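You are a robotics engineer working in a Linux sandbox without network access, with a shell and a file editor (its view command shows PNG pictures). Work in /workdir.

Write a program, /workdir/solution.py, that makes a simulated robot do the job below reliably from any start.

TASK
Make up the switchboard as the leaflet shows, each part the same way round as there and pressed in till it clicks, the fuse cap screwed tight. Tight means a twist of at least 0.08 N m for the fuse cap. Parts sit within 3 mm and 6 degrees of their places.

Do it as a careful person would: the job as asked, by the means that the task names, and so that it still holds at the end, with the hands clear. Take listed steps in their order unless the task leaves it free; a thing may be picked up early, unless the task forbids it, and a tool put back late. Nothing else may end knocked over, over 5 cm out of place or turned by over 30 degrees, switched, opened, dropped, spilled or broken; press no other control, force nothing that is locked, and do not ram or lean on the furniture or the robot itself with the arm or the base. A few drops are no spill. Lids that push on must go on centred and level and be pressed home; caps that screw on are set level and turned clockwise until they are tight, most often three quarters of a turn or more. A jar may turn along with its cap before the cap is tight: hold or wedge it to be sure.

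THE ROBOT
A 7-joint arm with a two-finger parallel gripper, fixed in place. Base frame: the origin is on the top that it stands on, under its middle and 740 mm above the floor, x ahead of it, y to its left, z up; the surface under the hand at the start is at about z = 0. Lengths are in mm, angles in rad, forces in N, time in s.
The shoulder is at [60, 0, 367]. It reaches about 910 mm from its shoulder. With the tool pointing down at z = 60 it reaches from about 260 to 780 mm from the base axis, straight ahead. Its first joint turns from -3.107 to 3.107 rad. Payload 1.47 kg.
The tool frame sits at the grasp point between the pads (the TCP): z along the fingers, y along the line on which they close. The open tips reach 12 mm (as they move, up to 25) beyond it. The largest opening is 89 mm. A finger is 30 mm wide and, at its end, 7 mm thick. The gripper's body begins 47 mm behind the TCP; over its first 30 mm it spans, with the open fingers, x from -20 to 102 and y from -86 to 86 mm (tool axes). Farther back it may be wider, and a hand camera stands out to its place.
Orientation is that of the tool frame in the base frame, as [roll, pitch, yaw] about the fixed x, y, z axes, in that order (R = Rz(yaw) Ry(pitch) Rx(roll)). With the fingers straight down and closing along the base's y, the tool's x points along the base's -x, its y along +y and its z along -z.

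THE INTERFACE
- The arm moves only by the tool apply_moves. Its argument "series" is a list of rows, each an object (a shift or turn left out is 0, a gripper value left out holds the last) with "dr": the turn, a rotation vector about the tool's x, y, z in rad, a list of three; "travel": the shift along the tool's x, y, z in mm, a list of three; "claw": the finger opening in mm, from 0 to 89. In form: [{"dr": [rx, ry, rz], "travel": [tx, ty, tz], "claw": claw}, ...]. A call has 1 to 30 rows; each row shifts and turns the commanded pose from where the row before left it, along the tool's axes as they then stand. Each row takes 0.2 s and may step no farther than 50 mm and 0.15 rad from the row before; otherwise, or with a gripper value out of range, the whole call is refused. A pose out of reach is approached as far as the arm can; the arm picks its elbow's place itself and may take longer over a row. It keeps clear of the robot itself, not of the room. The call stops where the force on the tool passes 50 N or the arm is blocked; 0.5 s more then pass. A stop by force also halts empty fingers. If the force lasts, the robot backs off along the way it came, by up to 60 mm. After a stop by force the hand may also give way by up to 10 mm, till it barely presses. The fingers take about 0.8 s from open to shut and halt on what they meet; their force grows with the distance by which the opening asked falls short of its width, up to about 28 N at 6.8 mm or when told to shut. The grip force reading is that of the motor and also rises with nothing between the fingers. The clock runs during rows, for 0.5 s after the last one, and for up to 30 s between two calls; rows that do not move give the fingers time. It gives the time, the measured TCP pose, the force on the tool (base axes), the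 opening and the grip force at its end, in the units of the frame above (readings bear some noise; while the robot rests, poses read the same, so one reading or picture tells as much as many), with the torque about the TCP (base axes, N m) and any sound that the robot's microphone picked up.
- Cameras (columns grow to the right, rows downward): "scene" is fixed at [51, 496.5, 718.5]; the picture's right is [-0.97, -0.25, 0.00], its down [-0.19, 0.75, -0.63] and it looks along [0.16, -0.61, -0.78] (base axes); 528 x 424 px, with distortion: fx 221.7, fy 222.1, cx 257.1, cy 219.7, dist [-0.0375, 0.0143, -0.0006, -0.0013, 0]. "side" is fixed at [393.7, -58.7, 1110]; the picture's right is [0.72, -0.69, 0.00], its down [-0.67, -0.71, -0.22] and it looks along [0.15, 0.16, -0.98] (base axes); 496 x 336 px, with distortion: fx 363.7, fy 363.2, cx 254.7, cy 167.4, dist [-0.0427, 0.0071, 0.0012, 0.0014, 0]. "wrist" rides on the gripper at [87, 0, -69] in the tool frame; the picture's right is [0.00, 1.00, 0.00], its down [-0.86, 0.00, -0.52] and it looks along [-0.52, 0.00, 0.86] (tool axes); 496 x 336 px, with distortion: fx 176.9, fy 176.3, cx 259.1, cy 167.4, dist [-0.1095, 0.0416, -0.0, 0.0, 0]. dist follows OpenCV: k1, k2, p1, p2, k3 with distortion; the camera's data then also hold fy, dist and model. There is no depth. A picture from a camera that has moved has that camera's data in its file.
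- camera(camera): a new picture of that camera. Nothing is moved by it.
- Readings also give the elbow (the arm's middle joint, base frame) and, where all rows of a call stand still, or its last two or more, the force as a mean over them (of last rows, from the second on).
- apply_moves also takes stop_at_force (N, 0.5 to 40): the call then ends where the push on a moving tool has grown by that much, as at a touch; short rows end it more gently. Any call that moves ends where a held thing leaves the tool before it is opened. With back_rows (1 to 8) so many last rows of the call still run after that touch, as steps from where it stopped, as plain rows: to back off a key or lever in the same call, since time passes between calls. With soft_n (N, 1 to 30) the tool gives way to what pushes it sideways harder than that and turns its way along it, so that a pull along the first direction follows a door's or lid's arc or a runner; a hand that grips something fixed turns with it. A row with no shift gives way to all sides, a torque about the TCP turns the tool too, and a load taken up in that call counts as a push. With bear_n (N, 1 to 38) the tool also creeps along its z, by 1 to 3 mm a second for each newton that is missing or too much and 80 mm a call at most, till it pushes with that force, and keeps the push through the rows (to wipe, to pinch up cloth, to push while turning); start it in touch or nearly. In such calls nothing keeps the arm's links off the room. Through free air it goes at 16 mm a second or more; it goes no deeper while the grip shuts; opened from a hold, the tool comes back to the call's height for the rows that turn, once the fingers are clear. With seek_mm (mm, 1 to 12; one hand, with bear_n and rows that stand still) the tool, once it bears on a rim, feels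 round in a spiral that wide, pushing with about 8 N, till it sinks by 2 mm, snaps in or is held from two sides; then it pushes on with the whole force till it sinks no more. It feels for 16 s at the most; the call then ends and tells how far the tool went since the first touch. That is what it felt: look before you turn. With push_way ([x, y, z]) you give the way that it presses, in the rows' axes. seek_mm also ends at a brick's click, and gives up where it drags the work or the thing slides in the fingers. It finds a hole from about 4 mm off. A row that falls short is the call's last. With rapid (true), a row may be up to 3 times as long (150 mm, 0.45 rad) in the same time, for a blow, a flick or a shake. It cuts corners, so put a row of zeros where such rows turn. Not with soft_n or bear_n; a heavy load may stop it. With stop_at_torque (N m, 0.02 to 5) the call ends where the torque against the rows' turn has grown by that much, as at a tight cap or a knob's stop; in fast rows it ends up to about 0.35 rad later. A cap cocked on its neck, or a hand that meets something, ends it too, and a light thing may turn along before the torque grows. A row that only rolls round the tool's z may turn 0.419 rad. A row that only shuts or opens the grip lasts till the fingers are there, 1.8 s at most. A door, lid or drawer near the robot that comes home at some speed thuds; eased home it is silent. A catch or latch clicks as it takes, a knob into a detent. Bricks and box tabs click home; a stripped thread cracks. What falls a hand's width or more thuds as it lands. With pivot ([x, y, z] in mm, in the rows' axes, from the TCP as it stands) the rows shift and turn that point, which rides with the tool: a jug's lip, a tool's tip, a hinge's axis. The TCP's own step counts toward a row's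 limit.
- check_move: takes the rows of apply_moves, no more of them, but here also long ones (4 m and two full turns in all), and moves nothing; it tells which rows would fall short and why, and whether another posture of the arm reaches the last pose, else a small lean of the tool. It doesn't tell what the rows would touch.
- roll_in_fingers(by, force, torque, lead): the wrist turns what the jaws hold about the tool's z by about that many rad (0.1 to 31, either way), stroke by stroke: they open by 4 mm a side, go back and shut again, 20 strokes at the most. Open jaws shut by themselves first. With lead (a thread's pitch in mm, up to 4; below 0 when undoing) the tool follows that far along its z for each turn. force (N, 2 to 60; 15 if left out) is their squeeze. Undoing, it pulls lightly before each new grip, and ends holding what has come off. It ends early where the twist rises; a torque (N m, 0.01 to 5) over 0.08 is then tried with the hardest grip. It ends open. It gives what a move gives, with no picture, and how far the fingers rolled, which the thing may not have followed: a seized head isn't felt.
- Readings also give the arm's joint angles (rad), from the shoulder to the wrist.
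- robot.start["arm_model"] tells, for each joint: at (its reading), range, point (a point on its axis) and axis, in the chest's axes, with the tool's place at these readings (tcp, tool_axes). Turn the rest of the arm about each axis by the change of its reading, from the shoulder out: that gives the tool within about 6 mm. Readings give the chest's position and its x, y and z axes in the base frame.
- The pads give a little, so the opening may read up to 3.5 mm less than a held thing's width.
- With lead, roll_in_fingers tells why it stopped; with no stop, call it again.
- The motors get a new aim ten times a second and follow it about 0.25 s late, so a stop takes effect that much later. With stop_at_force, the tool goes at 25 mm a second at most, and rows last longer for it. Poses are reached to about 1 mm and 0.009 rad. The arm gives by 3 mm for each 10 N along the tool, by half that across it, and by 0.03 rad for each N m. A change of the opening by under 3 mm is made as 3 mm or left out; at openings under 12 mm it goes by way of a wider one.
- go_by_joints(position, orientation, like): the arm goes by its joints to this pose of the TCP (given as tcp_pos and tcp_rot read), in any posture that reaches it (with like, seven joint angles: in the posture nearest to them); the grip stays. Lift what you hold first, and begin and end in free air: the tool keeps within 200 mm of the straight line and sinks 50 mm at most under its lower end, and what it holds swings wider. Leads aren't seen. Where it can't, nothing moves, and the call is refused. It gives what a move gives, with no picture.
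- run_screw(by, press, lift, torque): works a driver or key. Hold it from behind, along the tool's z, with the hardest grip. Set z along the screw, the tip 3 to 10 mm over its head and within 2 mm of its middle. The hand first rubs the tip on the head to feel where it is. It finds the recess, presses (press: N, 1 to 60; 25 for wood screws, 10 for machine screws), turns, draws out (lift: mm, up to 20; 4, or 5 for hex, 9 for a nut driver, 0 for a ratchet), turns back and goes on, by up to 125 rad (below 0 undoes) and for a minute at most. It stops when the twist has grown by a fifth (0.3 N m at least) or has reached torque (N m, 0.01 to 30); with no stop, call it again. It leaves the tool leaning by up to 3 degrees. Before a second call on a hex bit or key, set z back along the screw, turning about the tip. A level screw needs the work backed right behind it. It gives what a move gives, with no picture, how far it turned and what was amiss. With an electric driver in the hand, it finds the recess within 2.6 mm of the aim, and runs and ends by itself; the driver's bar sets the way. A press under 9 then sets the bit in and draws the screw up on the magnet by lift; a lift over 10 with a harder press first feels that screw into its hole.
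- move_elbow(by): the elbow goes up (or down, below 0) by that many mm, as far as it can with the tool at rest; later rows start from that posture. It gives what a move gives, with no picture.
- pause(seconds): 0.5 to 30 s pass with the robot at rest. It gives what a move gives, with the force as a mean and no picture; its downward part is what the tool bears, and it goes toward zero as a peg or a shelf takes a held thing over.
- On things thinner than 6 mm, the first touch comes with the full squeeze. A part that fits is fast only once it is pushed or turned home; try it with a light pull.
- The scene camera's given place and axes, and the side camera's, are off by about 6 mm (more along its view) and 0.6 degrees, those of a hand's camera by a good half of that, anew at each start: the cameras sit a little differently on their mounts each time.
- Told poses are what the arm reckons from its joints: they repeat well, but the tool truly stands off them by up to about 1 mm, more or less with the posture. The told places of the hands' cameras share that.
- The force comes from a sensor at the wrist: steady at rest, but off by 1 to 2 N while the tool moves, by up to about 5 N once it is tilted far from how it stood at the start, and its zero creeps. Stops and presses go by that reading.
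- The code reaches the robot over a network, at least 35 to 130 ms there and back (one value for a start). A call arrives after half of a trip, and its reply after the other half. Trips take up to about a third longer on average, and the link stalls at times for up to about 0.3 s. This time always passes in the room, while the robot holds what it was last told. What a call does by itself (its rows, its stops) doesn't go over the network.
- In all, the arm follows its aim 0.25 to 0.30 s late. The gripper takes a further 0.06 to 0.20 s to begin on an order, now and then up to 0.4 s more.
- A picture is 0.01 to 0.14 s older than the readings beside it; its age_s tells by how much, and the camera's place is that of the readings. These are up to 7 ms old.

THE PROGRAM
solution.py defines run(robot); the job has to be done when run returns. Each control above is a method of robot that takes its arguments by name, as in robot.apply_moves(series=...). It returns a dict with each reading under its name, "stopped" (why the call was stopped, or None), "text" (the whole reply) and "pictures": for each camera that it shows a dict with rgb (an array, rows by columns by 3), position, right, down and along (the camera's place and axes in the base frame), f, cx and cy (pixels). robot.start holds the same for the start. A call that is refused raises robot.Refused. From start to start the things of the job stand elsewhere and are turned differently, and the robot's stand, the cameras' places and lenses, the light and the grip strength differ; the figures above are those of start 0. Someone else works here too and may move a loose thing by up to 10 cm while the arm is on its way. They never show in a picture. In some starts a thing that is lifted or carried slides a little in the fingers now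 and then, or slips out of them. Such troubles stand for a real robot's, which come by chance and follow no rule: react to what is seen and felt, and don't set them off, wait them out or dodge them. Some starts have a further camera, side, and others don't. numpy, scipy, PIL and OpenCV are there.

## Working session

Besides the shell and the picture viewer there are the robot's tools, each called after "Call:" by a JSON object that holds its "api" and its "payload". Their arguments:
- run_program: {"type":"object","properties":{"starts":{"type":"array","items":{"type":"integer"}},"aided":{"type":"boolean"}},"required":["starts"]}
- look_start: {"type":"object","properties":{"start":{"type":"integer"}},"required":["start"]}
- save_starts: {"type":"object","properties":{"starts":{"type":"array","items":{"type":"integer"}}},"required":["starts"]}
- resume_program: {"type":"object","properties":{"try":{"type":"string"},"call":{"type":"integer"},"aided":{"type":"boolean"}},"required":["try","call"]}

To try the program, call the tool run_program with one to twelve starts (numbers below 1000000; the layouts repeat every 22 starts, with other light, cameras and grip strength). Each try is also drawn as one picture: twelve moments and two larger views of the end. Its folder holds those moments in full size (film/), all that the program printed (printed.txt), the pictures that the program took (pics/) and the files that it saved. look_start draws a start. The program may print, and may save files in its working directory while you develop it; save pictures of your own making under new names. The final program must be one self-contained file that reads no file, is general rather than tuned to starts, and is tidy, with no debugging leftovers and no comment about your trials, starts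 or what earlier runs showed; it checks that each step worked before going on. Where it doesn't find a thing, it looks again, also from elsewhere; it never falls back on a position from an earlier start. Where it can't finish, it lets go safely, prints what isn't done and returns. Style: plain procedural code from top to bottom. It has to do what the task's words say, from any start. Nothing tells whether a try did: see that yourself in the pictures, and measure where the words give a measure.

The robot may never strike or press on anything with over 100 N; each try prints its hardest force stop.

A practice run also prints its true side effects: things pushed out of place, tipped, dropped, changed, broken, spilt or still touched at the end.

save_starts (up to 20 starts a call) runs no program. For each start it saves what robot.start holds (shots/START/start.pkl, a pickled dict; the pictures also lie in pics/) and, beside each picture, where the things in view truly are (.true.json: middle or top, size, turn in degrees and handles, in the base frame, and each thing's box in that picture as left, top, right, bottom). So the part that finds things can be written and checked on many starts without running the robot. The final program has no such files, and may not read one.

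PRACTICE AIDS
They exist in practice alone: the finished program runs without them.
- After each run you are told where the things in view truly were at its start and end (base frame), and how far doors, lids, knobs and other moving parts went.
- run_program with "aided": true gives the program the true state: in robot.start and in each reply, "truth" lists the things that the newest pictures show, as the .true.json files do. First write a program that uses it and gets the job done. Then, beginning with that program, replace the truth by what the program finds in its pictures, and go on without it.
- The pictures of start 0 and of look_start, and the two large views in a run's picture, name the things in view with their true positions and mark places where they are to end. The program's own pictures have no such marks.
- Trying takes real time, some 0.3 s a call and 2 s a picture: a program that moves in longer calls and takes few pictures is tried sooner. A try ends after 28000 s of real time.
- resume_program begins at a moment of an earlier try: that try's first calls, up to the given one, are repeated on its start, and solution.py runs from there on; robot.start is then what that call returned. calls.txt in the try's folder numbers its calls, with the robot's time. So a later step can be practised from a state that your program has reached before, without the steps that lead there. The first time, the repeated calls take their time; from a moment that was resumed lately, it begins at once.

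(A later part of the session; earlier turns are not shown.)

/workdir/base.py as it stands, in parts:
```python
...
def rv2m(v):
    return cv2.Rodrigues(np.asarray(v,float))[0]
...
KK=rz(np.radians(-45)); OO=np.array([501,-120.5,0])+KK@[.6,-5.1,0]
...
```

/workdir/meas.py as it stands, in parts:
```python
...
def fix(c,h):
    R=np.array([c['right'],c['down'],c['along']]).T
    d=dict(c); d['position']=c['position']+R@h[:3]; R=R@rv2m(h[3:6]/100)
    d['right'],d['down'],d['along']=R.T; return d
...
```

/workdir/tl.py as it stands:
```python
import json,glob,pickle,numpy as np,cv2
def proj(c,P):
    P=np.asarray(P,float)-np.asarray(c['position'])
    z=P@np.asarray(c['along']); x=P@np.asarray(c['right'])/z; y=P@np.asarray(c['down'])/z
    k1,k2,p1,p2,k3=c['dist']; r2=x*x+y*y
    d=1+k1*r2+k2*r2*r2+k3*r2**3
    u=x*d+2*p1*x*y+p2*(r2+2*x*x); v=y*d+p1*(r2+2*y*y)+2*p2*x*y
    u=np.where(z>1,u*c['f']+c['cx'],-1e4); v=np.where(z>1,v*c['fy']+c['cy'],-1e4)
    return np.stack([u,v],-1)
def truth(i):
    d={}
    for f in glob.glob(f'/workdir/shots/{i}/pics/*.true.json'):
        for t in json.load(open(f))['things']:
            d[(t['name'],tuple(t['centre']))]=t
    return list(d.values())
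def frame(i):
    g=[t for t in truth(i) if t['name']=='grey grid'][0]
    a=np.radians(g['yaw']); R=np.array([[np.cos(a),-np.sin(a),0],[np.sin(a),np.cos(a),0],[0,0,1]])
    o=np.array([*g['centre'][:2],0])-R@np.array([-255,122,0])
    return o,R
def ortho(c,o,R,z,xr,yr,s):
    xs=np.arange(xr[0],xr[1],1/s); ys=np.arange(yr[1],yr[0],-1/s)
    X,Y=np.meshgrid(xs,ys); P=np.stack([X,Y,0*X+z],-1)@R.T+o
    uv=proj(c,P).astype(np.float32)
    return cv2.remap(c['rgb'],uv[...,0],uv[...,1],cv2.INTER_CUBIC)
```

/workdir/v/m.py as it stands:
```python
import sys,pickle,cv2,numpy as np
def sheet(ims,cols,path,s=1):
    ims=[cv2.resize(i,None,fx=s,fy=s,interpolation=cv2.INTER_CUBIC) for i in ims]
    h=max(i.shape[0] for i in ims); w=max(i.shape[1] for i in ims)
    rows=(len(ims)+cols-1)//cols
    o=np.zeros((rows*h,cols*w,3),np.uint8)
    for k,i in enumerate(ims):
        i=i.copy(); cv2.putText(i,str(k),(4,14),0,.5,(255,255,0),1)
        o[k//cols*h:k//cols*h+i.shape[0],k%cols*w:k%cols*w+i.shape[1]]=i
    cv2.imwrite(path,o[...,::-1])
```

Call:
{"api": "run_program", "payload": {"starts": [0,3,9,11,12,13], "aided": true}}

```text
start 0: the program ran to its end; ended at 31 s after 28 calls; force stops 0; side effects: none; picture: runs/015_start0/film.png
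truly, at the start (base frame, mm): neutral bar middle [583.0, 331.0, 21.0], turned 57.0 degrees; earth bar middle [399.0, 385.0, 21.0], turned -2.0 degrees; grey grid middle [235.0, 341.0, 26.0], turned 0.0 degrees; indicator lamp middle [219.0, 219.0, 29.0], turned 0.0 degrees; fuse holder middle [655.0, 219.0, 30.0], turned 0.0 degrees; light switch middle [431.0, 337.0, 30.0], turned -54.0 degrees; light switch middle [166.0, 219.0, 30.0], turned 0.0 degrees; light switch middle [708.0, 219.0, 30.0], turned 0.0 degrees; bell push middle [761.0, 219.0, 30.0], turned 0.0 degrees; fan regulator middle [243.0, 141.0, 32.0], turned 0.0 degrees; socket module middle [320.0, 141.0, 28.0], turned 0.0 degrees; socket module middle [733.0, 49.0, 16.0], turned -84.0 degrees; charger module middle [451.0, 43.0, 16.0], turned -43.0 degrees; power switch middle [272.0, 219.0, 30.0], turned 0.0 degrees; power switch middle [856.0, 223.0, 30.0], turned -109.0 degrees; gold face plate middle [745.0, 341.0, 28.0], turned 0.0 degrees
truly, at the end (base frame, mm): neutral bar middle [583.0, 331.0, 21.0], turned 57.0 degrees; earth bar middle [399.0, 385.0, 21.0], turned -2.0 degrees; grey grid middle [235.0, 341.0, 26.0], turned 0.0 degrees; indicator lamp middle [219.0, 219.0, 29.0], turned 0.0 degrees; fuse holder middle [655.0, 219.0, 30.0], turned 0.0 degrees; light switch middle [431.0, 337.0, 30.0], turned -54.0 degrees; light switch middle [166.0, 219.0, 30.0], turned 0.0 degrees; light switch middle [708.0, 219.0, 30.0], turned 0.0 degrees; bell push middle [761.0, 219.0, 30.0], turned 0.0 degrees; fan regulator middle [243.0, 141.0, 32.0], turned 0.0 degrees; socket module middle [320.0, 141.0, 28.0], turned 0.0 degrees; socket module middle [733.0, 49.0, 16.0], turned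 -84.0 degrees; charger module middle [451.0, 43.0, 16.0], turned -43.0 degrees; power switch middle [272.0, 219.0, 30.0], turned 0.0 degrees; power switch middle [856.0, 223.0, 30.0], turned -109.0 degrees; gold face plate middle [745.0, 341.0, 28.0], turned 0.0 degrees
14 [0.033, 0.798, 0.003, 1.353, -0.003, 0.99, -0.833]

start 3: the program ran to its end; ended at 34 s after 28 calls; force stops 0; side effects: none; picture: runs/015_start3/film.png
truly, at the start (base frame, mm): neutral bar middle [393.0, -289.0, 21.0], turned 83.0 degrees; earth bar middle [412.0, -431.0, 21.0], turned -91.0 degrees; grey grid middle [391.0, -85.0, 26.0], turned -90.0 degrees; indicator lamp middle [282.0, -51.0, 29.0], turned 28.0 degrees; fuse holder middle [269.0, -505.0, 30.0], turned -90.0 degrees; light switch middle [269.0, -175.0, 30.0], turned -90.0 degrees; light switch middle [278.0, 12.0, 30.0], turned 26.0 degrees; light switch middle [269.0, -558.0, 30.0], turned -90.0 degrees; bell push middle [261.0, -648.0, 30.0], turned -31.0 degrees; fan regulator middle [191.0, -93.0, 32.0], turned -90.0 degrees; socket module middle [191.0, -170.0, 28.0], turned -90.0 degrees; socket module middle [101.0, -626.0, 16.0], turned -143.0 degrees; charger module middle [150.0, -386.0, 28.0], turned -99.0 degrees; power switch middle [269.0, -122.0, 30.0], turned -90.0 degrees; power switch middle [257.0, -738.0, 18.0], turned 90.0 degrees; gold face plate middle [391.0, -595.0, 28.0], turned -90.0 degrees
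truly, at the end (base frame, mm): cartridge fuse middle [414.0, -340.0, 28.0], turned -90.0 degrees; neutral bar middle [393.0, -289.0, 21.0], turned 83.0 degrees; earth bar middle [412.0, -431.0, 21.0], turned -91.0 degrees; grey grid middle [391.0, -85.0, 26.0], turned -90.0 degrees; indicator lamp middle [282.0, -51.0, 29.0], turned 28.0 degrees; fuse holder middle [269.0, -505.0, 30.0], turned -90.0 degrees; light switch middle [269.0, -175.0, 30.0], turned -90.0 degrees; light switch middle [278.0, 12.0, 30.0], turned 26.0 degrees; light switch middle [269.0, -558.0, 30.0], turned -90.0 degrees; bell push middle [261.0, -648.0, 30.0], turned -31.0 degrees; fan regulator middle [191.0, -93.0, 32.0], turned -90.0 degrees; socket module middle [191.0, -170.0, 28.0], turned -90.0 degrees; socket module middle [101.0, -626.0, 16.0], turned -143.0 degrees; charger module middle [150.0, -386.0, 28.0], turned -99.0 degrees; power switch middle [269.0, -122.0, 30.0], turned -90.0 degrees; power switch middle [257.0, -738.0, 18.0], turned 90.0 degrees
14 [-0.803, 0.103, 0.03, 2.428, -0.002, 0.609, -0.857]

start 9: the program ran to its end; ended at 30 s after 28 calls; force stops 0; side effects: none; picture: runs/015_start9/film.png
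truly, at the start (base frame, mm): neutral bar middle [448.0, 90.0, 21.0], turned -22.0 degrees; earth bar middle [614.0, -22.0, 21.0], turned -130.0 degrees; grey grid middle [337.0, 216.0, 26.0], turned -45.0 degrees; indicator lamp middle [239.0, 141.0, 29.0], turned -45.0 degrees; fuse holder middle [547.0, -167.0, 30.0], turned -45.0 degrees; light switch middle [305.0, 56.0, 30.0], turned 170.0 degrees; light switch middle [202.0, 179.0, 30.0], turned -45.0 degrees; light switch middle [585.0, -204.0, 30.0], turned -45.0 degrees; bell push middle [622.0, -242.0, 30.0], turned -45.0 degrees; fan regulator middle [201.0, 69.0, 32.0], turned -45.0 degrees; socket module middle [255.0, 15.0, 28.0], turned -45.0 degrees; socket module middle [552.0, -370.0, 22.0], turned 56.0 degrees; charger module middle [361.0, -231.0, 16.0], turned -177.0 degrees; power switch middle [276.0, 104.0, 30.0], turned -45.0 degrees; power switch middle [714.0, -343.0, 24.0], turned -102.0 degrees; gold face plate middle [697.0, -144.0, 28.0], turned -45.0 degrees
truly, at the end (base frame, mm): neutral bar middle [448.0, 90.0, 21.0], turned -22.0 degrees; earth bar middle [614.0, -22.0, 21.0], turned -130.0 degrees; grey grid middle [337.0, 216.0, 26.0], turned -45.0 degrees; indicator lamp middle [239.0, 141.0, 29.0], turned -45.0 degrees; fuse holder middle [547.0, -167.0, 30.0], turned -45.0 degrees; light switch middle [305.0, 56.0, 30.0], turned 170.0 degrees; light switch middle [202.0, 179.0, 30.0], turned -45.0 degrees; light switch middle [585.0, -204.0, 30.0], turned -45.0 degrees; bell push middle [622.0, -242.0, 30.0], turned -45.0 degrees; fan regulator middle [201.0, 69.0, 32.0], turned -45.0 degrees; socket module middle [255.0, 15.0, 28.0], turned -45.0 degrees; socket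 module middle [552.0, -370.0, 22.0], turned 56.0 degrees; charger module middle [361.0, -231.0, 16.0], turned -177.0 degrees; power switch middle [276.0, 104.0, 30.0], turned -45.0 degrees; power switch middle [714.0, -343.0, 24.0], turned -102.0 degrees; gold face plate middle [697.0, -144.0, 28.0], turned -45.0 degrees
14 [-0.681, 0.585, -0.003, 1.696, 0.0, 0.853, -0.841]

start 11: the program ran to its end; ended at 32 s after 28 calls; force stops 0; side effects: none; picture: runs/015_start11/film.png
truly, at the start (base frame, mm): neutral bar middle [387.0, -401.0, 21.0], turned -28.0 degrees; earth bar middle [443.0, -407.0, 21.0], turned 74.0 degrees; grey grid middle [391.0, -85.0, 26.0], turned -90.0 degrees; indicator lamp middle [273.0, 93.0, 22.0], turned 170.0 degrees; fuse holder middle [269.0, -505.0, 30.0], turned -90.0 degrees; light switch middle [269.0, -175.0, 30.0], turned -90.0 degrees; light switch middle [269.0, -16.0, 30.0], turned -90.0 degrees; light switch middle [269.0, -558.0, 30.0], turned -90.0 degrees; bell push middle [272.0, -647.0, 30.0], turned -26.0 degrees; fan regulator middle [199.0, -176.0, 32.0], turned 53.0 degrees; socket module middle [101.0, -390.0, 16.0], turned 134.0 degrees; socket module middle [120.0, -547.0, 16.0], turned 73.0 degrees; charger module middle [116.0, -297.0, 16.0], turned -4.0 degrees; power switch middle [269.0, -122.0, 30.0], turned -90.0 degrees; power switch middle [219.0, -773.0, 11.0], turned 32.0 degrees; gold face plate middle [391.0, -595.0, 28.0], turned -90.0 degrees
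truly, at the end (base frame, mm): neutral bar middle [387.0, -401.0, 21.0], turned -28.0 degrees; earth bar middle [443.0, -407.0, 21.0], turned 74.0 degrees; grey grid middle [391.0, -85.0, 26.0], turned -90.0 degrees; indicator lamp middle [273.0, 93.0, 22.0], turned 170.0 degrees; fuse holder middle [269.0, -505.0, 30.0], turned -90.0 degrees; light switch middle [269.0, -175.0, 30.0], turned -90.0 degrees; light switch middle [269.0, -16.0, 30.0], turned -90.0 degrees; light switch middle [269.0, -558.0, 30.0], turned -90.0 degrees; bell push middle [272.0, -647.0, 30.0], turned -26.0 degrees; fan regulator middle [199.0, -176.0, 32.0], turned 53.0 degrees; socket module middle [101.0, -390.0, 16.0], turned 134.0 degrees; socket module middle [120.0, -547.0, 16.0], turned 73.0 degrees; charger module middle [116.0, -297.0, 16.0], turned -4.0 degrees; power switch middle [269.0, -122.0, 30.0], turned -90.0 degrees; power switch middle [219.0, -773.0, 11.0], turned 32.0 degrees; gold face plate middle [391.0, -595.0, 28.0], turned -90.0 degrees
14 [0.319, -0.34, 0.007, 2.852, -0.021, 0.834, -0.873]

start 12: the program ran to its end; ended at 30 s after 28 calls; force stops 0; side effects: none; picture: runs/015_start12/film.png
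truly, at the start (base frame, mm): cartridge fuse middle [360.0, -414.0, 28.0], turned 180.0 degrees; neutral bar middle [403.0, -418.0, 21.0], turned 107.0 degrees; earth bar middle [150.0, -260.0, 21.0], turned 67.0 degrees; grey grid middle [615.0, -391.0, 26.0], turned 180.0 degrees; indicator lamp middle [631.0, -269.0, 29.0], turned 180.0 degrees; fuse holder middle [195.0, -269.0, 30.0], turned 180.0 degrees; light switch middle [525.0, -269.0, 30.0], turned 180.0 degrees; light switch middle [684.0, -269.0, 30.0], turned 180.0 degrees; light switch middle [283.0, -434.0, 30.0], turned 107.0 degrees; bell push middle [-18.0, -250.0, 30.0], turned 159.0 degrees; fan regulator middle [607.0, -191.0, 32.0], turned 180.0 degrees; socket module middle [396.0, -120.0, 16.0], turned -120.0 degrees; socket module middle [60.0, -196.0, 28.0], turned -67.0 degrees; charger module middle [296.0, -105.0, 16.0], turned -162.0 degrees; power switch middle [578.0, -269.0, 30.0], turned 180.0 degrees; power switch middle [71.0, -258.0, 30.0], turned -109.0 degrees
truly, at the end (base frame, mm): neutral bar middle [403.0, -418.0, 21.0], turned 107.0 degrees; earth bar middle [150.0, -260.0, 21.0], turned 67.0 degrees; grey grid middle [615.0, -391.0, 26.0], turned 180.0 degrees; indicator lamp middle [631.0, -269.0, 29.0], turned 180.0 degrees; fuse holder middle [195.0, -269.0, 30.0], turned 180.0 degrees; light switch middle [525.0, -269.0, 30.0], turned 180.0 degrees; light switch middle [684.0, -269.0, 30.0], turned 180.0 degrees; light switch middle [283.0, -434.0, 30.0], turned 107.0 degrees; bell push middle [-18.0, -250.0, 30.0], turned 159.0 degrees; fan regulator middle [607.0, -191.0, 32.0], turned 180.0 degrees; socket module middle [396.0, -120.0, 16.0], turned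 -120.0 degrees; socket module middle [60.0, -196.0, 28.0], turned -67.0 degrees; charger module middle [296.0, -105.0, 16.0], turned -162.0 degrees; power switch middle [578.0, -269.0, 30.0], turned 180.0 degrees; power switch middle [71.0, -258.0, 30.0], turned -109.0 degrees; gold face plate middle [105.0, -391.0, 28.0], turned 180.0 degrees
14 [-1.588, -0.19, -0.065, 2.709, -0.042, 1.018, -0.846]

start 13: the program ran to its end; ended at 31 s after 28 calls; force stops 0; side effects: none; picture: runs/015_start13/film.png
truly, at the start (base frame, mm): neutral bar middle [566.0, 60.0, 21.0], turned -39.0 degrees; earth bar middle [605.0, -56.0, 21.0], turned 138.0 degrees; grey grid middle [407.0, 146.0, 26.0], turned -45.0 degrees; indicator lamp middle [310.0, 71.0, 29.0], turned -45.0 degrees; fuse holder middle [674.0, -57.0, 30.0], turned 130.0 degrees; light switch middle [385.0, -4.0, 30.0], turned -45.0 degrees; light switch middle [211.0, 207.0, 11.0], turned -27.0 degrees; light switch middle [655.0, -275.0, 30.0], turned -45.0 degrees; bell push middle [693.0, -313.0, 30.0], turned -45.0 degrees; fan regulator middle [406.0, -194.0, 32.0], turned -47.0 degrees; socket module middle [326.0, -56.0, 28.0], turned -45.0 degrees; socket module middle [563.0, -348.0, 28.0], turned -138.0 degrees; charger module middle [476.0, -312.0, 16.0], turned -142.0 degrees; power switch middle [347.0, 33.0, 30.0], turned -45.0 degrees; power switch middle [730.0, -350.0, 30.0], turned -45.0 degrees; gold face plate middle [768.0, -215.0, 28.0], turned -45.0 degrees
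truly, at the end (base frame, mm): cartridge fuse middle [604.0, -18.0, 28.0], turned -45.0 degrees; neutral bar middle [566.0, 60.0, 21.0], turned -39.0 degrees; earth bar middle [605.0, -56.0, 21.0], turned 138.0 degrees; grey grid middle [407.0, 146.0, 26.0], turned -45.0 degrees; indicator lamp middle [310.0, 71.0, 29.0], turned -45.0 degrees; fuse holder middle [674.0, -57.0, 30.0], turned 130.0 degrees; light switch middle [385.0, -4.0, 30.0], turned -45.0 degrees; light switch middle [211.0, 207.0, 11.0], turned -27.0 degrees; light switch middle [655.0, -275.0, 30.0], turned -45.0 degrees; bell push middle [693.0, -313.0, 30.0], turned -45.0 degrees; fan regulator middle [406.0, -194.0, 32.0], turned -47.0 degrees; socket module middle [326.0, -56.0, 28.0], turned -45.0 degrees; socket module middle [563.0, -348.0, 28.0], turned -138.0 degrees; charger module middle [476.0, -312.0, 16.0], turned -142.0 degrees; power switch middle [347.0, 33.0, 30.0], turned -45.0 degrees; power switch middle [730.0, -350.0, 30.0], turned -45.0 degrees
14 [-0.141, 0.393, -0.003, 2.007, -0.003, 0.742, -0.84]
```

```bash
cd /workdir; ls -ld --time-style=full-iso runs/01[5-9]* runs/02*
```

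```text
drwxr-xr-x 4 agent agent 4096 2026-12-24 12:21:15.450607341 +0000 runs/015_start0
drwxr-xr-x 4 agent agent 4096 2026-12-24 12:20:59.266606750 +0000 runs/015_start11
drwxr-xr-x 4 agent agent 4096 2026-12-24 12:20:55.710606620 +0000 runs/015_start12
drwxr-xr-x 4 agent agent 4096 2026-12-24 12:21:12.142607220 +0000 runs/015_start13
drwxr-xr-x 4 agent agent 4096 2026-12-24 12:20:56.874606662 +0000 runs/015_start3
drwxr-xr-x 4 agent agent 4096 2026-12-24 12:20:52.982606520 +0000 runs/015_start9ls: cannot access 'runs/02*': No such file or directory
```

Call:
{"api": "run_program", "payload": {"starts": [1,5,6,8,10,18,20,21], "aided": true}}

```text
start 1: the program ran to its end; ended at 33 s after 28 calls; force stops 0; side effects: none; picture: runs/016_start1/film.png
truly, at the start (base frame, mm): neutral bar middle [561.0, 60.0, 21.0], turned 94.0 degrees; earth bar middle [665.0, -70.0, 21.0], turned -78.0 degrees; grey grid middle [407.0, 146.0, 26.0], turned -45.0 degrees; indicator lamp middle [310.0, 71.0, 29.0], turned -45.0 degrees; fuse holder middle [618.0, -238.0, 30.0], turned -45.0 degrees; light switch middle [385.0, -4.0, 30.0], turned -45.0 degrees; light switch middle [256.0, 213.0, 18.0], turned -53.0 degrees; light switch middle [655.0, -275.0, 30.0], turned -45.0 degrees; bell push middle [693.0, -313.0, 30.0], turned -45.0 degrees; fan regulator middle [272.0, -1.0, 32.0], turned -45.0 degrees; socket module middle [326.0, -56.0, 28.0], turned -45.0 degrees; socket module middle [640.0, -402.0, 28.0], turned 141.0 degrees; charger module middle [517.0, -329.0, 24.0], turned -83.0 degrees; power switch middle [347.0, 33.0, 30.0], turned -45.0 degrees; power switch middle [749.0, -383.0, 30.0], turned 177.0 degrees; gold face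 plate middle [768.0, -215.0, 28.0], turned -45.0 degrees
truly, at the end (base frame, mm): cartridge fuse middle [604.0, -18.0, 28.0], turned -45.0 degrees; neutral bar middle [561.0, 60.0, 21.0], turned 94.0 degrees; earth bar middle [665.0, -70.0, 21.0], turned -78.0 degrees; grey grid middle [407.0, 146.0, 26.0], turned -45.0 degrees; indicator lamp middle [310.0, 71.0, 29.0], turned -45.0 degrees; fuse holder middle [618.0, -238.0, 30.0], turned -45.0 degrees; light switch middle [385.0, -4.0, 30.0], turned -45.0 degrees; light switch middle [256.0, 213.0, 18.0], turned -53.0 degrees; light switch middle [655.0, -275.0, 30.0], turned -45.0 degrees; bell push middle [693.0, -313.0, 30.0], turned -45.0 degrees; fan regulator middle [272.0, -1.0, 32.0], turned -45.0 degrees; socket module middle [326.0, -56.0, 28.0], turned -45.0 degrees; socket module middle [640.0, -402.0, 28.0], turned 141.0 degrees; charger module middle [517.0, -329.0, 24.0], turned -83.0 degrees; power switch middle [347.0, 33.0, 30.0], turned -45.0 degrees; power switch middle [749.0, -383.0, 30.0], turned 177.0 degrees
14 [-0.646, 0.916, 0.009, 1.107, -0.009, 1.117, -0.833]

start 5: the program ran to its end; ended at 33 s after 28 calls; force stops 0; side effects: none; picture: runs/016_start5/film.png
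truly, at the start (base frame, mm): neutral bar middle [689.0, -63.0, 21.0], turned -63.0 degrees; earth bar middle [639.0, -82.0, 21.0], turned -45.0 degrees; grey grid middle [407.0, 146.0, 26.0], turned -45.0 degrees; indicator lamp middle [310.0, 71.0, 29.0], turned -45.0 degrees; fuse holder middle [525.0, 23.0, 30.0], turned 130.0 degrees; light switch middle [385.0, -4.0, 30.0], turned -45.0 degrees; light switch middle [228.0, 184.0, 25.0], turned -138.0 degrees; light switch middle [635.0, -272.0, 30.0], turned -6.0 degrees; bell push middle [693.0, -313.0, 30.0], turned -45.0 degrees; fan regulator middle [363.0, -186.0, 26.0], turned -144.0 degrees; socket module middle [326.0, -56.0, 28.0], turned -45.0 degrees; socket module middle [604.0, -354.0, 28.0], turned -126.0 degrees; charger module middle [441.0, -280.0, 16.0], turned 113.0 degrees; power switch middle [347.0, 33.0, 30.0], turned -45.0 degrees; power switch middle [769.0, -376.0, 30.0], turned -154.0 degrees; gold face plate middle [768.0, -215.0, 28.0], turned -45.0 degrees
truly, at the end (base frame, mm): neutral bar middle [689.0, -63.0, 21.0], turned -63.0 degrees; earth bar middle [639.0, -82.0, 21.0], turned -45.0 degrees; grey grid middle [407.0, 146.0, 26.0], turned -45.0 degrees; indicator lamp middle [310.0, 71.0, 29.0], turned -45.0 degrees; fuse holder middle [525.0, 23.0, 30.0], turned 130.0 degrees; light switch middle [385.0, -4.0, 30.0], turned -45.0 degrees; light switch middle [228.0, 184.0, 25.0], turned -138.0 degrees; light switch middle [635.0, -272.0, 30.0], turned -6.0 degrees; bell push middle [693.0, -313.0, 30.0], turned -45.0 degrees; fan regulator middle [363.0, -186.0, 26.0], turned -144.0 degrees; socket module middle [326.0, -56.0, 28.0], turned -45.0 degrees; socket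 module middle [604.0, -354.0, 28.0], turned -126.0 degrees; charger module middle [441.0, -280.0, 16.0], turned 113.0 degrees; power switch middle [347.0, 33.0, 30.0], turned -45.0 degrees; power switch middle [769.0, -376.0, 30.0], turned -154.0 degrees; gold face plate middle [768.0, -215.0, 28.0], turned -45.0 degrees
14 [-0.59, -0.164, -0.033, 2.719, -0.009, 0.588, -0.862]

start 6: the program ran to its end; ended at 33 s after 28 calls; force stops 0; side effects: none; picture: runs/016_start6/film.png
truly, at the start (base frame, mm): neutral bar middle [547.0, -13.0, 21.0], turned 170.0 degrees; earth bar middle [646.0, -93.0, 21.0], turned 147.0 degrees; grey grid middle [407.0, 146.0, 26.0], turned -45.0 degrees; indicator lamp middle [310.0, 71.0, 29.0], turned -45.0 degrees; fuse holder middle [674.0, -30.0, 30.0], turned 35.0 degrees; light switch middle [385.0, -4.0, 30.0], turned -45.0 degrees; light switch middle [272.0, 108.0, 30.0], turned -45.0 degrees; light switch middle [655.0, -275.0, 30.0], turned -45.0 degrees; bell push middle [693.0, -313.0, 30.0], turned -45.0 degrees; fan regulator middle [382.0, -236.0, 20.0], turned 156.0 degrees; socket module middle [311.0, -25.0, 28.0], turned 129.0 degrees; socket module middle [547.0, -414.0, 16.0], turned 111.0 degrees; charger module middle [505.0, -331.0, 22.0], turned 6.0 degrees; power switch middle [347.0, 33.0, 30.0], turned -45.0 degrees; power switch middle [730.0, -350.0, 30.0], turned -45.0 degrees; gold face plate middle [768.0, -215.0, 28.0], turned -45.0 degrees
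truly, at the end (base frame, mm): neutral bar middle [547.0, -13.0, 21.0], turned 170.0 degrees; earth bar middle [646.0, -93.0, 21.0], turned 147.0 degrees; grey grid middle [407.0, 146.0, 26.0], turned -45.0 degrees; indicator lamp middle [310.0, 71.0, 29.0], turned -45.0 degrees; fuse holder middle [674.0, -30.0, 30.0], turned 35.0 degrees; light switch middle [385.0, -4.0, 30.0], turned -45.0 degrees; light switch middle [272.0, 108.0, 30.0], turned -45.0 degrees; light switch middle [655.0, -275.0, 30.0], turned -45.0 degrees; bell push middle [693.0, -313.0, 30.0], turned -45.0 degrees; fan regulator middle [382.0, -236.0, 20.0], turned 156.0 degrees; socket module middle [311.0, -25.0, 28.0], turned 129.0 degrees; socket module middle [547.0, -414.0, 16.0], turned 111.0 degrees; charger module middle [505.0, -331.0, 22.0], turned 6.0 degrees; power switch middle [347.0, 33.0, 30.0], turned -45.0 degrees; power switch middle [730.0, -350.0, 30.0], turned -45.0 degrees; gold face plate middle [768.0, -215.0, 28.0], turned -45.0 degrees
14 [-0.173, -0.291, -0.01, 2.786, -0.024, 0.843, -0.864]

start 8: the program ran to its end; ended at 31 s after 28 calls; force stops 0; side effects: none; picture: runs/016_start8/film.png
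truly, at the start (base frame, mm): neutral bar middle [437.0, 387.0, 21.0], turned 52.0 degrees; earth bar middle [567.0, 322.0, 21.0], turned 2.0 degrees; grey grid middle [235.0, 341.0, 26.0], turned 0.0 degrees; indicator lamp middle [219.0, 219.0, 29.0], turned 0.0 degrees; fuse holder middle [655.0, 219.0, 30.0], turned 0.0 degrees; light switch middle [335.0, 234.0, 30.0], turned 87.0 degrees; light switch middle [166.0, 219.0, 30.0], turned 0.0 degrees; light switch middle [531.0, 367.0, 30.0], turned -128.0 degrees; bell push middle [728.0, 215.0, 30.0], turned 120.0 degrees; fan regulator middle [243.0, 141.0, 32.0], turned 0.0 degrees; socket module middle [332.0, 149.0, 28.0], turned 78.0 degrees; socket module middle [797.0, 74.0, 21.0], turned 165.0 degrees; charger module middle [624.0, 76.0, 16.0], turned 88.0 degrees; power switch middle [272.0, 219.0, 30.0], turned 0.0 degrees; power switch middle [862.0, 240.0, 30.0], turned 92.0 degrees; gold face plate middle [745.0, 341.0, 28.0], turned 0.0 degrees
truly, at the end (base frame, mm): cartridge fuse middle [490.0, 364.0, 28.0], turned 0.0 degrees; neutral bar middle [437.0, 387.0, 21.0], turned 52.0 degrees; earth bar middle [567.0, 322.0, 21.0], turned 2.0 degrees; grey grid middle [235.0, 341.0, 26.0], turned 0.0 degrees; indicator lamp middle [219.0, 219.0, 29.0], turned 0.0 degrees; fuse holder middle [655.0, 219.0, 30.0], turned 0.0 degrees; light switch middle [335.0, 234.0, 30.0], turned 87.0 degrees; light switch middle [166.0, 219.0, 30.0], turned 0.0 degrees; light switch middle [531.0, 367.0, 30.0], turned -128.0 degrees; bell push middle [728.0, 215.0, 30.0], turned 120.0 degrees; fan regulator middle [243.0, 141.0, 32.0], turned 0.0 degrees; socket module middle [332.0, 149.0, 28.0], turned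 78.0 degrees; socket module middle [797.0, 74.0, 21.0], turned 165.0 degrees; charger module middle [624.0, 76.0, 16.0], turned 88.0 degrees; power switch middle [272.0, 219.0, 30.0], turned 0.0 degrees; power switch middle [862.0, 240.0, 30.0], turned 92.0 degrees
14 [0.611, 0.518, 0.012, 1.778, -0.007, 0.846, -0.834]

start 10: the program ran to its end; ended at 33 s after 28 calls; force stops 0; side effects: none; picture: runs/016_start10/film.png
truly, at the start (base frame, mm): neutral bar middle [492.0, 55.0, 21.0], turned 146.0 degrees; earth bar middle [581.0, 3.0, 21.0], turned -23.0 degrees; grey grid middle [337.0, 216.0, 26.0], turned -45.0 degrees; indicator lamp middle [239.0, 141.0, 29.0], turned -45.0 degrees; fuse holder middle [547.0, -167.0, 30.0], turned -45.0 degrees; light switch middle [314.0, 66.0, 30.0], turned -45.0 degrees; light switch middle [202.0, 179.0, 30.0], turned -45.0 degrees; light switch middle [600.0, 47.0, 30.0], turned -137.0 degrees; bell push middle [585.0, -225.0, 30.0], turned -153.0 degrees; fan regulator middle [318.0, -136.0, 26.0], turned 142.0 degrees; socket module middle [255.0, 15.0, 28.0], turned -45.0 degrees; socket module middle [653.0, -401.0, 24.0], turned 100.0 degrees; charger module middle [488.0, -211.0, 28.0], turned -116.0 degrees; power switch middle [276.0, 104.0, 30.0], turned -45.0 degrees; power switch middle [663.0, -313.0, 30.0], turned 88.0 degrees; gold face plate middle [697.0, -144.0, 28.0], turned -45.0 degrees
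truly, at the end (base frame, mm): neutral bar middle [492.0, 55.0, 21.0], turned 146.0 degrees; earth bar middle [581.0, 3.0, 21.0], turned -23.0 degrees; grey grid middle [337.0, 216.0, 26.0], turned -45.0 degrees; indicator lamp middle [239.0, 141.0, 29.0], turned -45.0 degrees; fuse holder middle [547.0, -167.0, 30.0], turned -45.0 degrees; light switch middle [314.0, 66.0, 30.0], turned -45.0 degrees; light switch middle [202.0, 179.0, 30.0], turned -45.0 degrees; light switch middle [600.0, 47.0, 30.0], turned -137.0 degrees; bell push middle [585.0, -225.0, 30.0], turned -153.0 degrees; fan regulator middle [318.0, -136.0, 26.0], turned 142.0 degrees; socket module middle [255.0, 15.0, 28.0], turned -45.0 degrees; socket module middle [653.0, -401.0, 24.0], turned 100.0 degrees; charger module middle [488.0, -211.0, 28.0], turned -116.0 degrees; power switch middle [276.0, 104.0, 30.0], turned -45.0 degrees; power switch middle [663.0, -313.0, 30.0], turned 88.0 degrees; gold face plate middle [697.0, -144.0, 28.0], turned -45.0 degrees
14 [-0.625, 0.983, -0.009, 0.997, 0.01, 1.164, -0.84]

start 18: the program ran to its end; ended at 31 s after 28 calls; force stops 0; side effects: none; picture: runs/016_start18/film.png
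truly, at the start (base frame, mm): neutral bar middle [554.0, -41.0, 21.0], turned -51.0 degrees; earth bar middle [598.0, 40.0, 21.0], turned -41.0 degrees; grey grid middle [372.0, 181.0, 26.0], turned -45.0 degrees; indicator lamp middle [274.0, 106.0, 29.0], turned -45.0 degrees; fuse holder middle [558.0, -206.0, 30.0], turned -145.0 degrees; light switch middle [519.0, 89.0, 30.0], turned 33.0 degrees; light switch middle [237.0, 144.0, 30.0], turned -45.0 degrees; light switch middle [620.0, -240.0, 30.0], turned -45.0 degrees; bell push middle [658.0, -277.0, 30.0], turned -45.0 degrees; fan regulator middle [236.0, 34.0, 32.0], turned -45.0 degrees; socket module middle [291.0, -21.0, 28.0], turned -45.0 degrees; socket module middle [524.0, -390.0, 16.0], turned 152.0 degrees; charger module middle [499.0, -310.0, 24.0], turned -90.0 degrees; power switch middle [312.0, 69.0, 30.0], turned -45.0 degrees; power switch middle [716.0, -342.0, 30.0], turned 137.0 degrees; gold face plate middle [733.0, -180.0, 28.0], turned -45.0 degrees
truly, at the end (base frame, mm): neutral bar middle [554.0, -41.0, 21.0], turned -51.0 degrees; earth bar middle [598.0, 40.0, 21.0], turned -41.0 degrees; grey grid middle [372.0, 181.0, 26.0], turned -45.0 degrees; indicator lamp middle [274.0, 106.0, 29.0], turned -45.0 degrees; fuse holder middle [558.0, -206.0, 30.0], turned -145.0 degrees; light switch middle [519.0, 89.0, 30.0], turned 33.0 degrees; light switch middle [237.0, 144.0, 30.0], turned -45.0 degrees; light switch middle [620.0, -240.0, 30.0], turned -45.0 degrees; bell push middle [658.0, -277.0, 30.0], turned -45.0 degrees; fan regulator middle [236.0, 34.0, 32.0], turned -45.0 degrees; socket module middle [291.0, -21.0, 28.0], turned -45.0 degrees; socket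 module middle [524.0, -390.0, 16.0], turned 152.0 degrees; charger module middle [499.0, -310.0, 24.0], turned -90.0 degrees; power switch middle [312.0, 69.0, 30.0], turned -45.0 degrees; power switch middle [716.0, -342.0, 30.0], turned 137.0 degrees; gold face plate middle [733.0, -180.0, 28.0], turned -45.0 degrees
14 [-0.524, 0.773, 0.009, 1.435, 0.003, 0.733, -0.838]

start 20: the program ran to its end; ended at 31 s after 28 calls; force stops 0; side effects: none; picture: runs/016_start20/film.png
truly, at the start (base frame, mm): neutral bar middle [451.0, 78.0, 21.0], turned 133.0 degrees; earth bar middle [516.0, 103.0, 21.0], turned 8.0 degrees; grey grid middle [337.0, 216.0, 26.0], turned -45.0 degrees; indicator lamp middle [239.0, 141.0, 29.0], turned -45.0 degrees; fuse holder middle [547.0, -167.0, 30.0], turned -45.0 degrees; light switch middle [307.0, 47.0, 30.0], turned -157.0 degrees; light switch middle [195.0, 211.0, 30.0], turned 31.0 degrees; light switch middle [585.0, -204.0, 30.0], turned -45.0 degrees; bell push middle [672.0, -322.0, 30.0], turned 134.0 degrees; fan regulator middle [201.0, 69.0, 32.0], turned -45.0 degrees; socket module middle [255.0, 15.0, 28.0], turned -45.0 degrees; socket module middle [543.0, -367.0, 21.0], turned 151.0 degrees; charger module middle [356.0, -215.0, 16.0], turned 33.0 degrees; power switch middle [276.0, 104.0, 30.0], turned -45.0 degrees; power switch middle [660.0, -279.0, 30.0], turned -45.0 degrees; gold face plate middle [697.0, -144.0, 28.0], turned -45.0 degrees
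truly, at the end (base frame, mm): cartridge fuse middle [533.0, 52.0, 28.0], turned -45.0 degrees; neutral bar middle [451.0, 78.0, 21.0], turned 133.0 degrees; earth bar middle [516.0, 103.0, 21.0], turned 8.0 degrees; grey grid middle [337.0, 216.0, 26.0], turned -45.0 degrees; indicator lamp middle [239.0, 141.0, 29.0], turned -45.0 degrees; fuse holder middle [547.0, -167.0, 30.0], turned -45.0 degrees; light switch middle [307.0, 47.0, 30.0], turned -157.0 degrees; light switch middle [195.0, 211.0, 30.0], turned 31.0 degrees; light switch middle [585.0, -204.0, 30.0], turned -45.0 degrees; bell push middle [672.0, -322.0, 30.0], turned 134.0 degrees; fan regulator middle [201.0, 69.0, 32.0], turned -45.0 degrees; socket module middle [255.0, 15.0, 28.0], turned -45.0 degrees; socket module middle [543.0, -367.0, 21.0], turned 151.0 degrees; charger module middle [356.0, -215.0, 16.0], turned 33.0 degrees; power switch middle [276.0, 104.0, 30.0], turned -45.0 degrees; power switch middle [660.0, -279.0, 30.0], turned -45.0 degrees
14 [-0.529, 0.853, 0.012, 1.211, -0.007, 1.08, -0.831]

start 21: the program ran to its end; ended at 32 s after 28 calls; force stops 0; side effects: none; picture: runs/016_start21/film.png
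truly, at the start (base frame, mm): cartridge fuse middle [490.0, 414.0, 28.0], turned 0.0 degrees; neutral bar middle [434.0, 395.0, 21.0], turned -4.0 degrees; earth bar middle [545.0, 428.0, 21.0], turned -101.0 degrees; grey grid middle [235.0, 391.0, 26.0], turned 0.0 degrees; indicator lamp middle [219.0, 269.0, 29.0], turned 0.0 degrees; fuse holder middle [646.0, 257.0, 30.0], turned -25.0 degrees; light switch middle [325.0, 269.0, 30.0], turned 0.0 degrees; light switch middle [166.0, 269.0, 30.0], turned 0.0 degrees; light switch middle [708.0, 269.0, 30.0], turned 0.0 degrees; bell push middle [761.0, 269.0, 30.0], turned 0.0 degrees; fan regulator middle [243.0, 191.0, 32.0], turned 0.0 degrees; socket module middle [320.0, 191.0, 28.0], turned 0.0 degrees; socket module middle [700.0, 121.0, 16.0], turned 94.0 degrees; charger module middle [628.0, 109.0, 16.0], turned -30.0 degrees; power switch middle [272.0, 269.0, 30.0], turned 0.0 degrees; power switch middle [814.0, 269.0, 30.0], turned 0.0 degrees
truly, at the end (base frame, mm): neutral bar middle [434.0, 395.0, 21.0], turned -4.0 degrees; earth bar middle [545.0, 428.0, 21.0], turned -101.0 degrees; grey grid middle [235.0, 391.0, 26.0], turned 0.0 degrees; indicator lamp middle [219.0, 269.0, 29.0], turned 0.0 degrees; fuse holder middle [646.0, 257.0, 30.0], turned -25.0 degrees; light switch middle [325.0, 269.0, 30.0], turned 0.0 degrees; light switch middle [166.0, 269.0, 30.0], turned 0.0 degrees; light switch middle [708.0, 269.0, 30.0], turned 0.0 degrees; bell push middle [761.0, 269.0, 30.0], turned 0.0 degrees; fan regulator middle [243.0, 191.0, 32.0], turned 0.0 degrees; socket module middle [320.0, 191.0, 28.0], turned 0.0 degrees; socket module middle [700.0, 121.0, 16.0], turned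 94.0 degrees; charger module middle [628.0, 109.0, 16.0], turned -30.0 degrees; power switch middle [272.0, 269.0, 30.0], turned 0.0 degrees; power switch middle [814.0, 269.0, 30.0], turned 0.0 degrees; gold face plate middle [745.0, 391.0, 28.0], turned 0.0 degrees
14 [0.145, 0.714, 0.003, 1.494, -0.003, 0.934, -0.836]
```

```bash
cd /workdir; python -c "
import sys,glob; sys.path.insert(0,'v')
from m import *
ims=[]
for f in sorted(glob.glob('runs/01[56]_start*/pics.pkl')):
    D=pickle.load(open(f,'rb')); i=D['pics'][0]['pic']['rgb'].copy(); cv2.putText(i,f.split('/')[1],(60,20),0,.6,(0,255,0),2); ims.append(i)
sheet(ims,4,'v/a.png',1)
"
```

```text
(no output)
```

View /workdir/v/a.png

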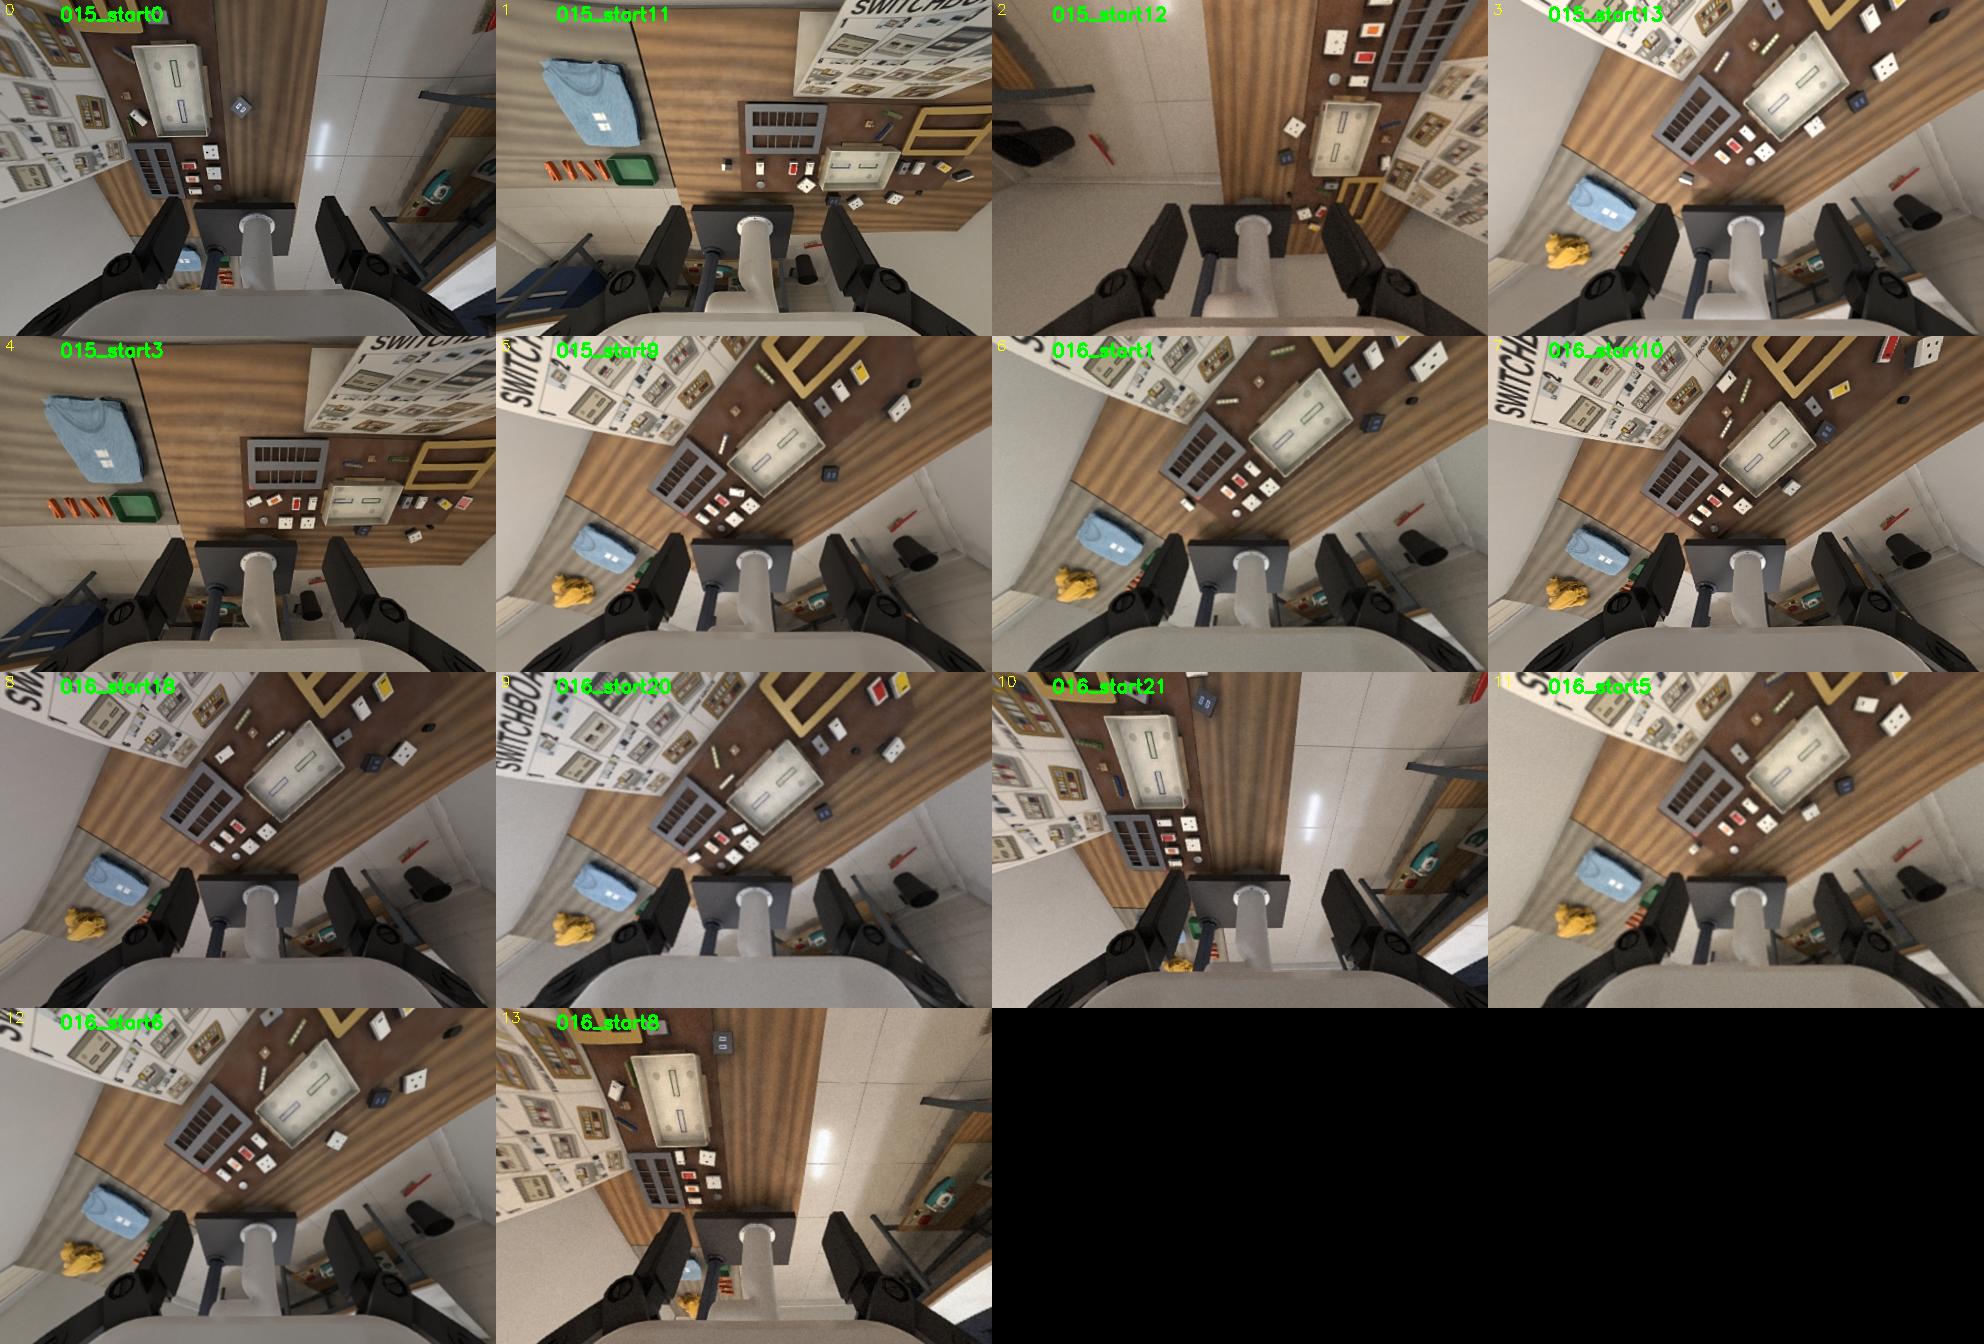

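```bash
cd /workdir && cat > dev/faces.py <<'E'
import sys; sys.path[:0]=['v']
from m import *
from meas import *
from base import KK,OO
h=np.array([-2.73,1.58,-0.43,-0.16,0.69,0.24])
P=pickle.load(open('runs/006_start14/pics.pkl','rb'))
def face(k,x,y,z,yaw=0,r=30,s=6):
    c=fix(P[k][0],h); a=np.radians(yaw); R=KK@rv2m([0,0,a])
    im=ortho(c,OO+KK@[x,y,0],R,z,(-r,r),(-r,r),s).copy()
    for t in range(-r,r+1,10):
        for u in range(-r,r+1,10): cv2.circle(im,(int((t+r)*s),int((r-u)*s)),1,(0,255,255),-1)
    return im
ims=[face(0,-324,5,47),face(1,-271,5,46),face(2,-218,5,47),face(4,165,5,43),face(4,165,5,48),face(10,-170,-73,43),face(10,-247,-73,43),face(12,52.1,-148,31,217),face(13,309,-139,18),face(15,43,114.3,30,r=36,s=5),face(20,-99.2,122.1,30,170,r=36,s=5),face(20,0,150,44),face(17,50,0,17.5,r=36,s=5),face(10,-320,-73,26),face(20,0,150,24)]
sheet(ims,5,'v/a.png',1)
E
python dev/faces.py
```

```text
(no output)
```

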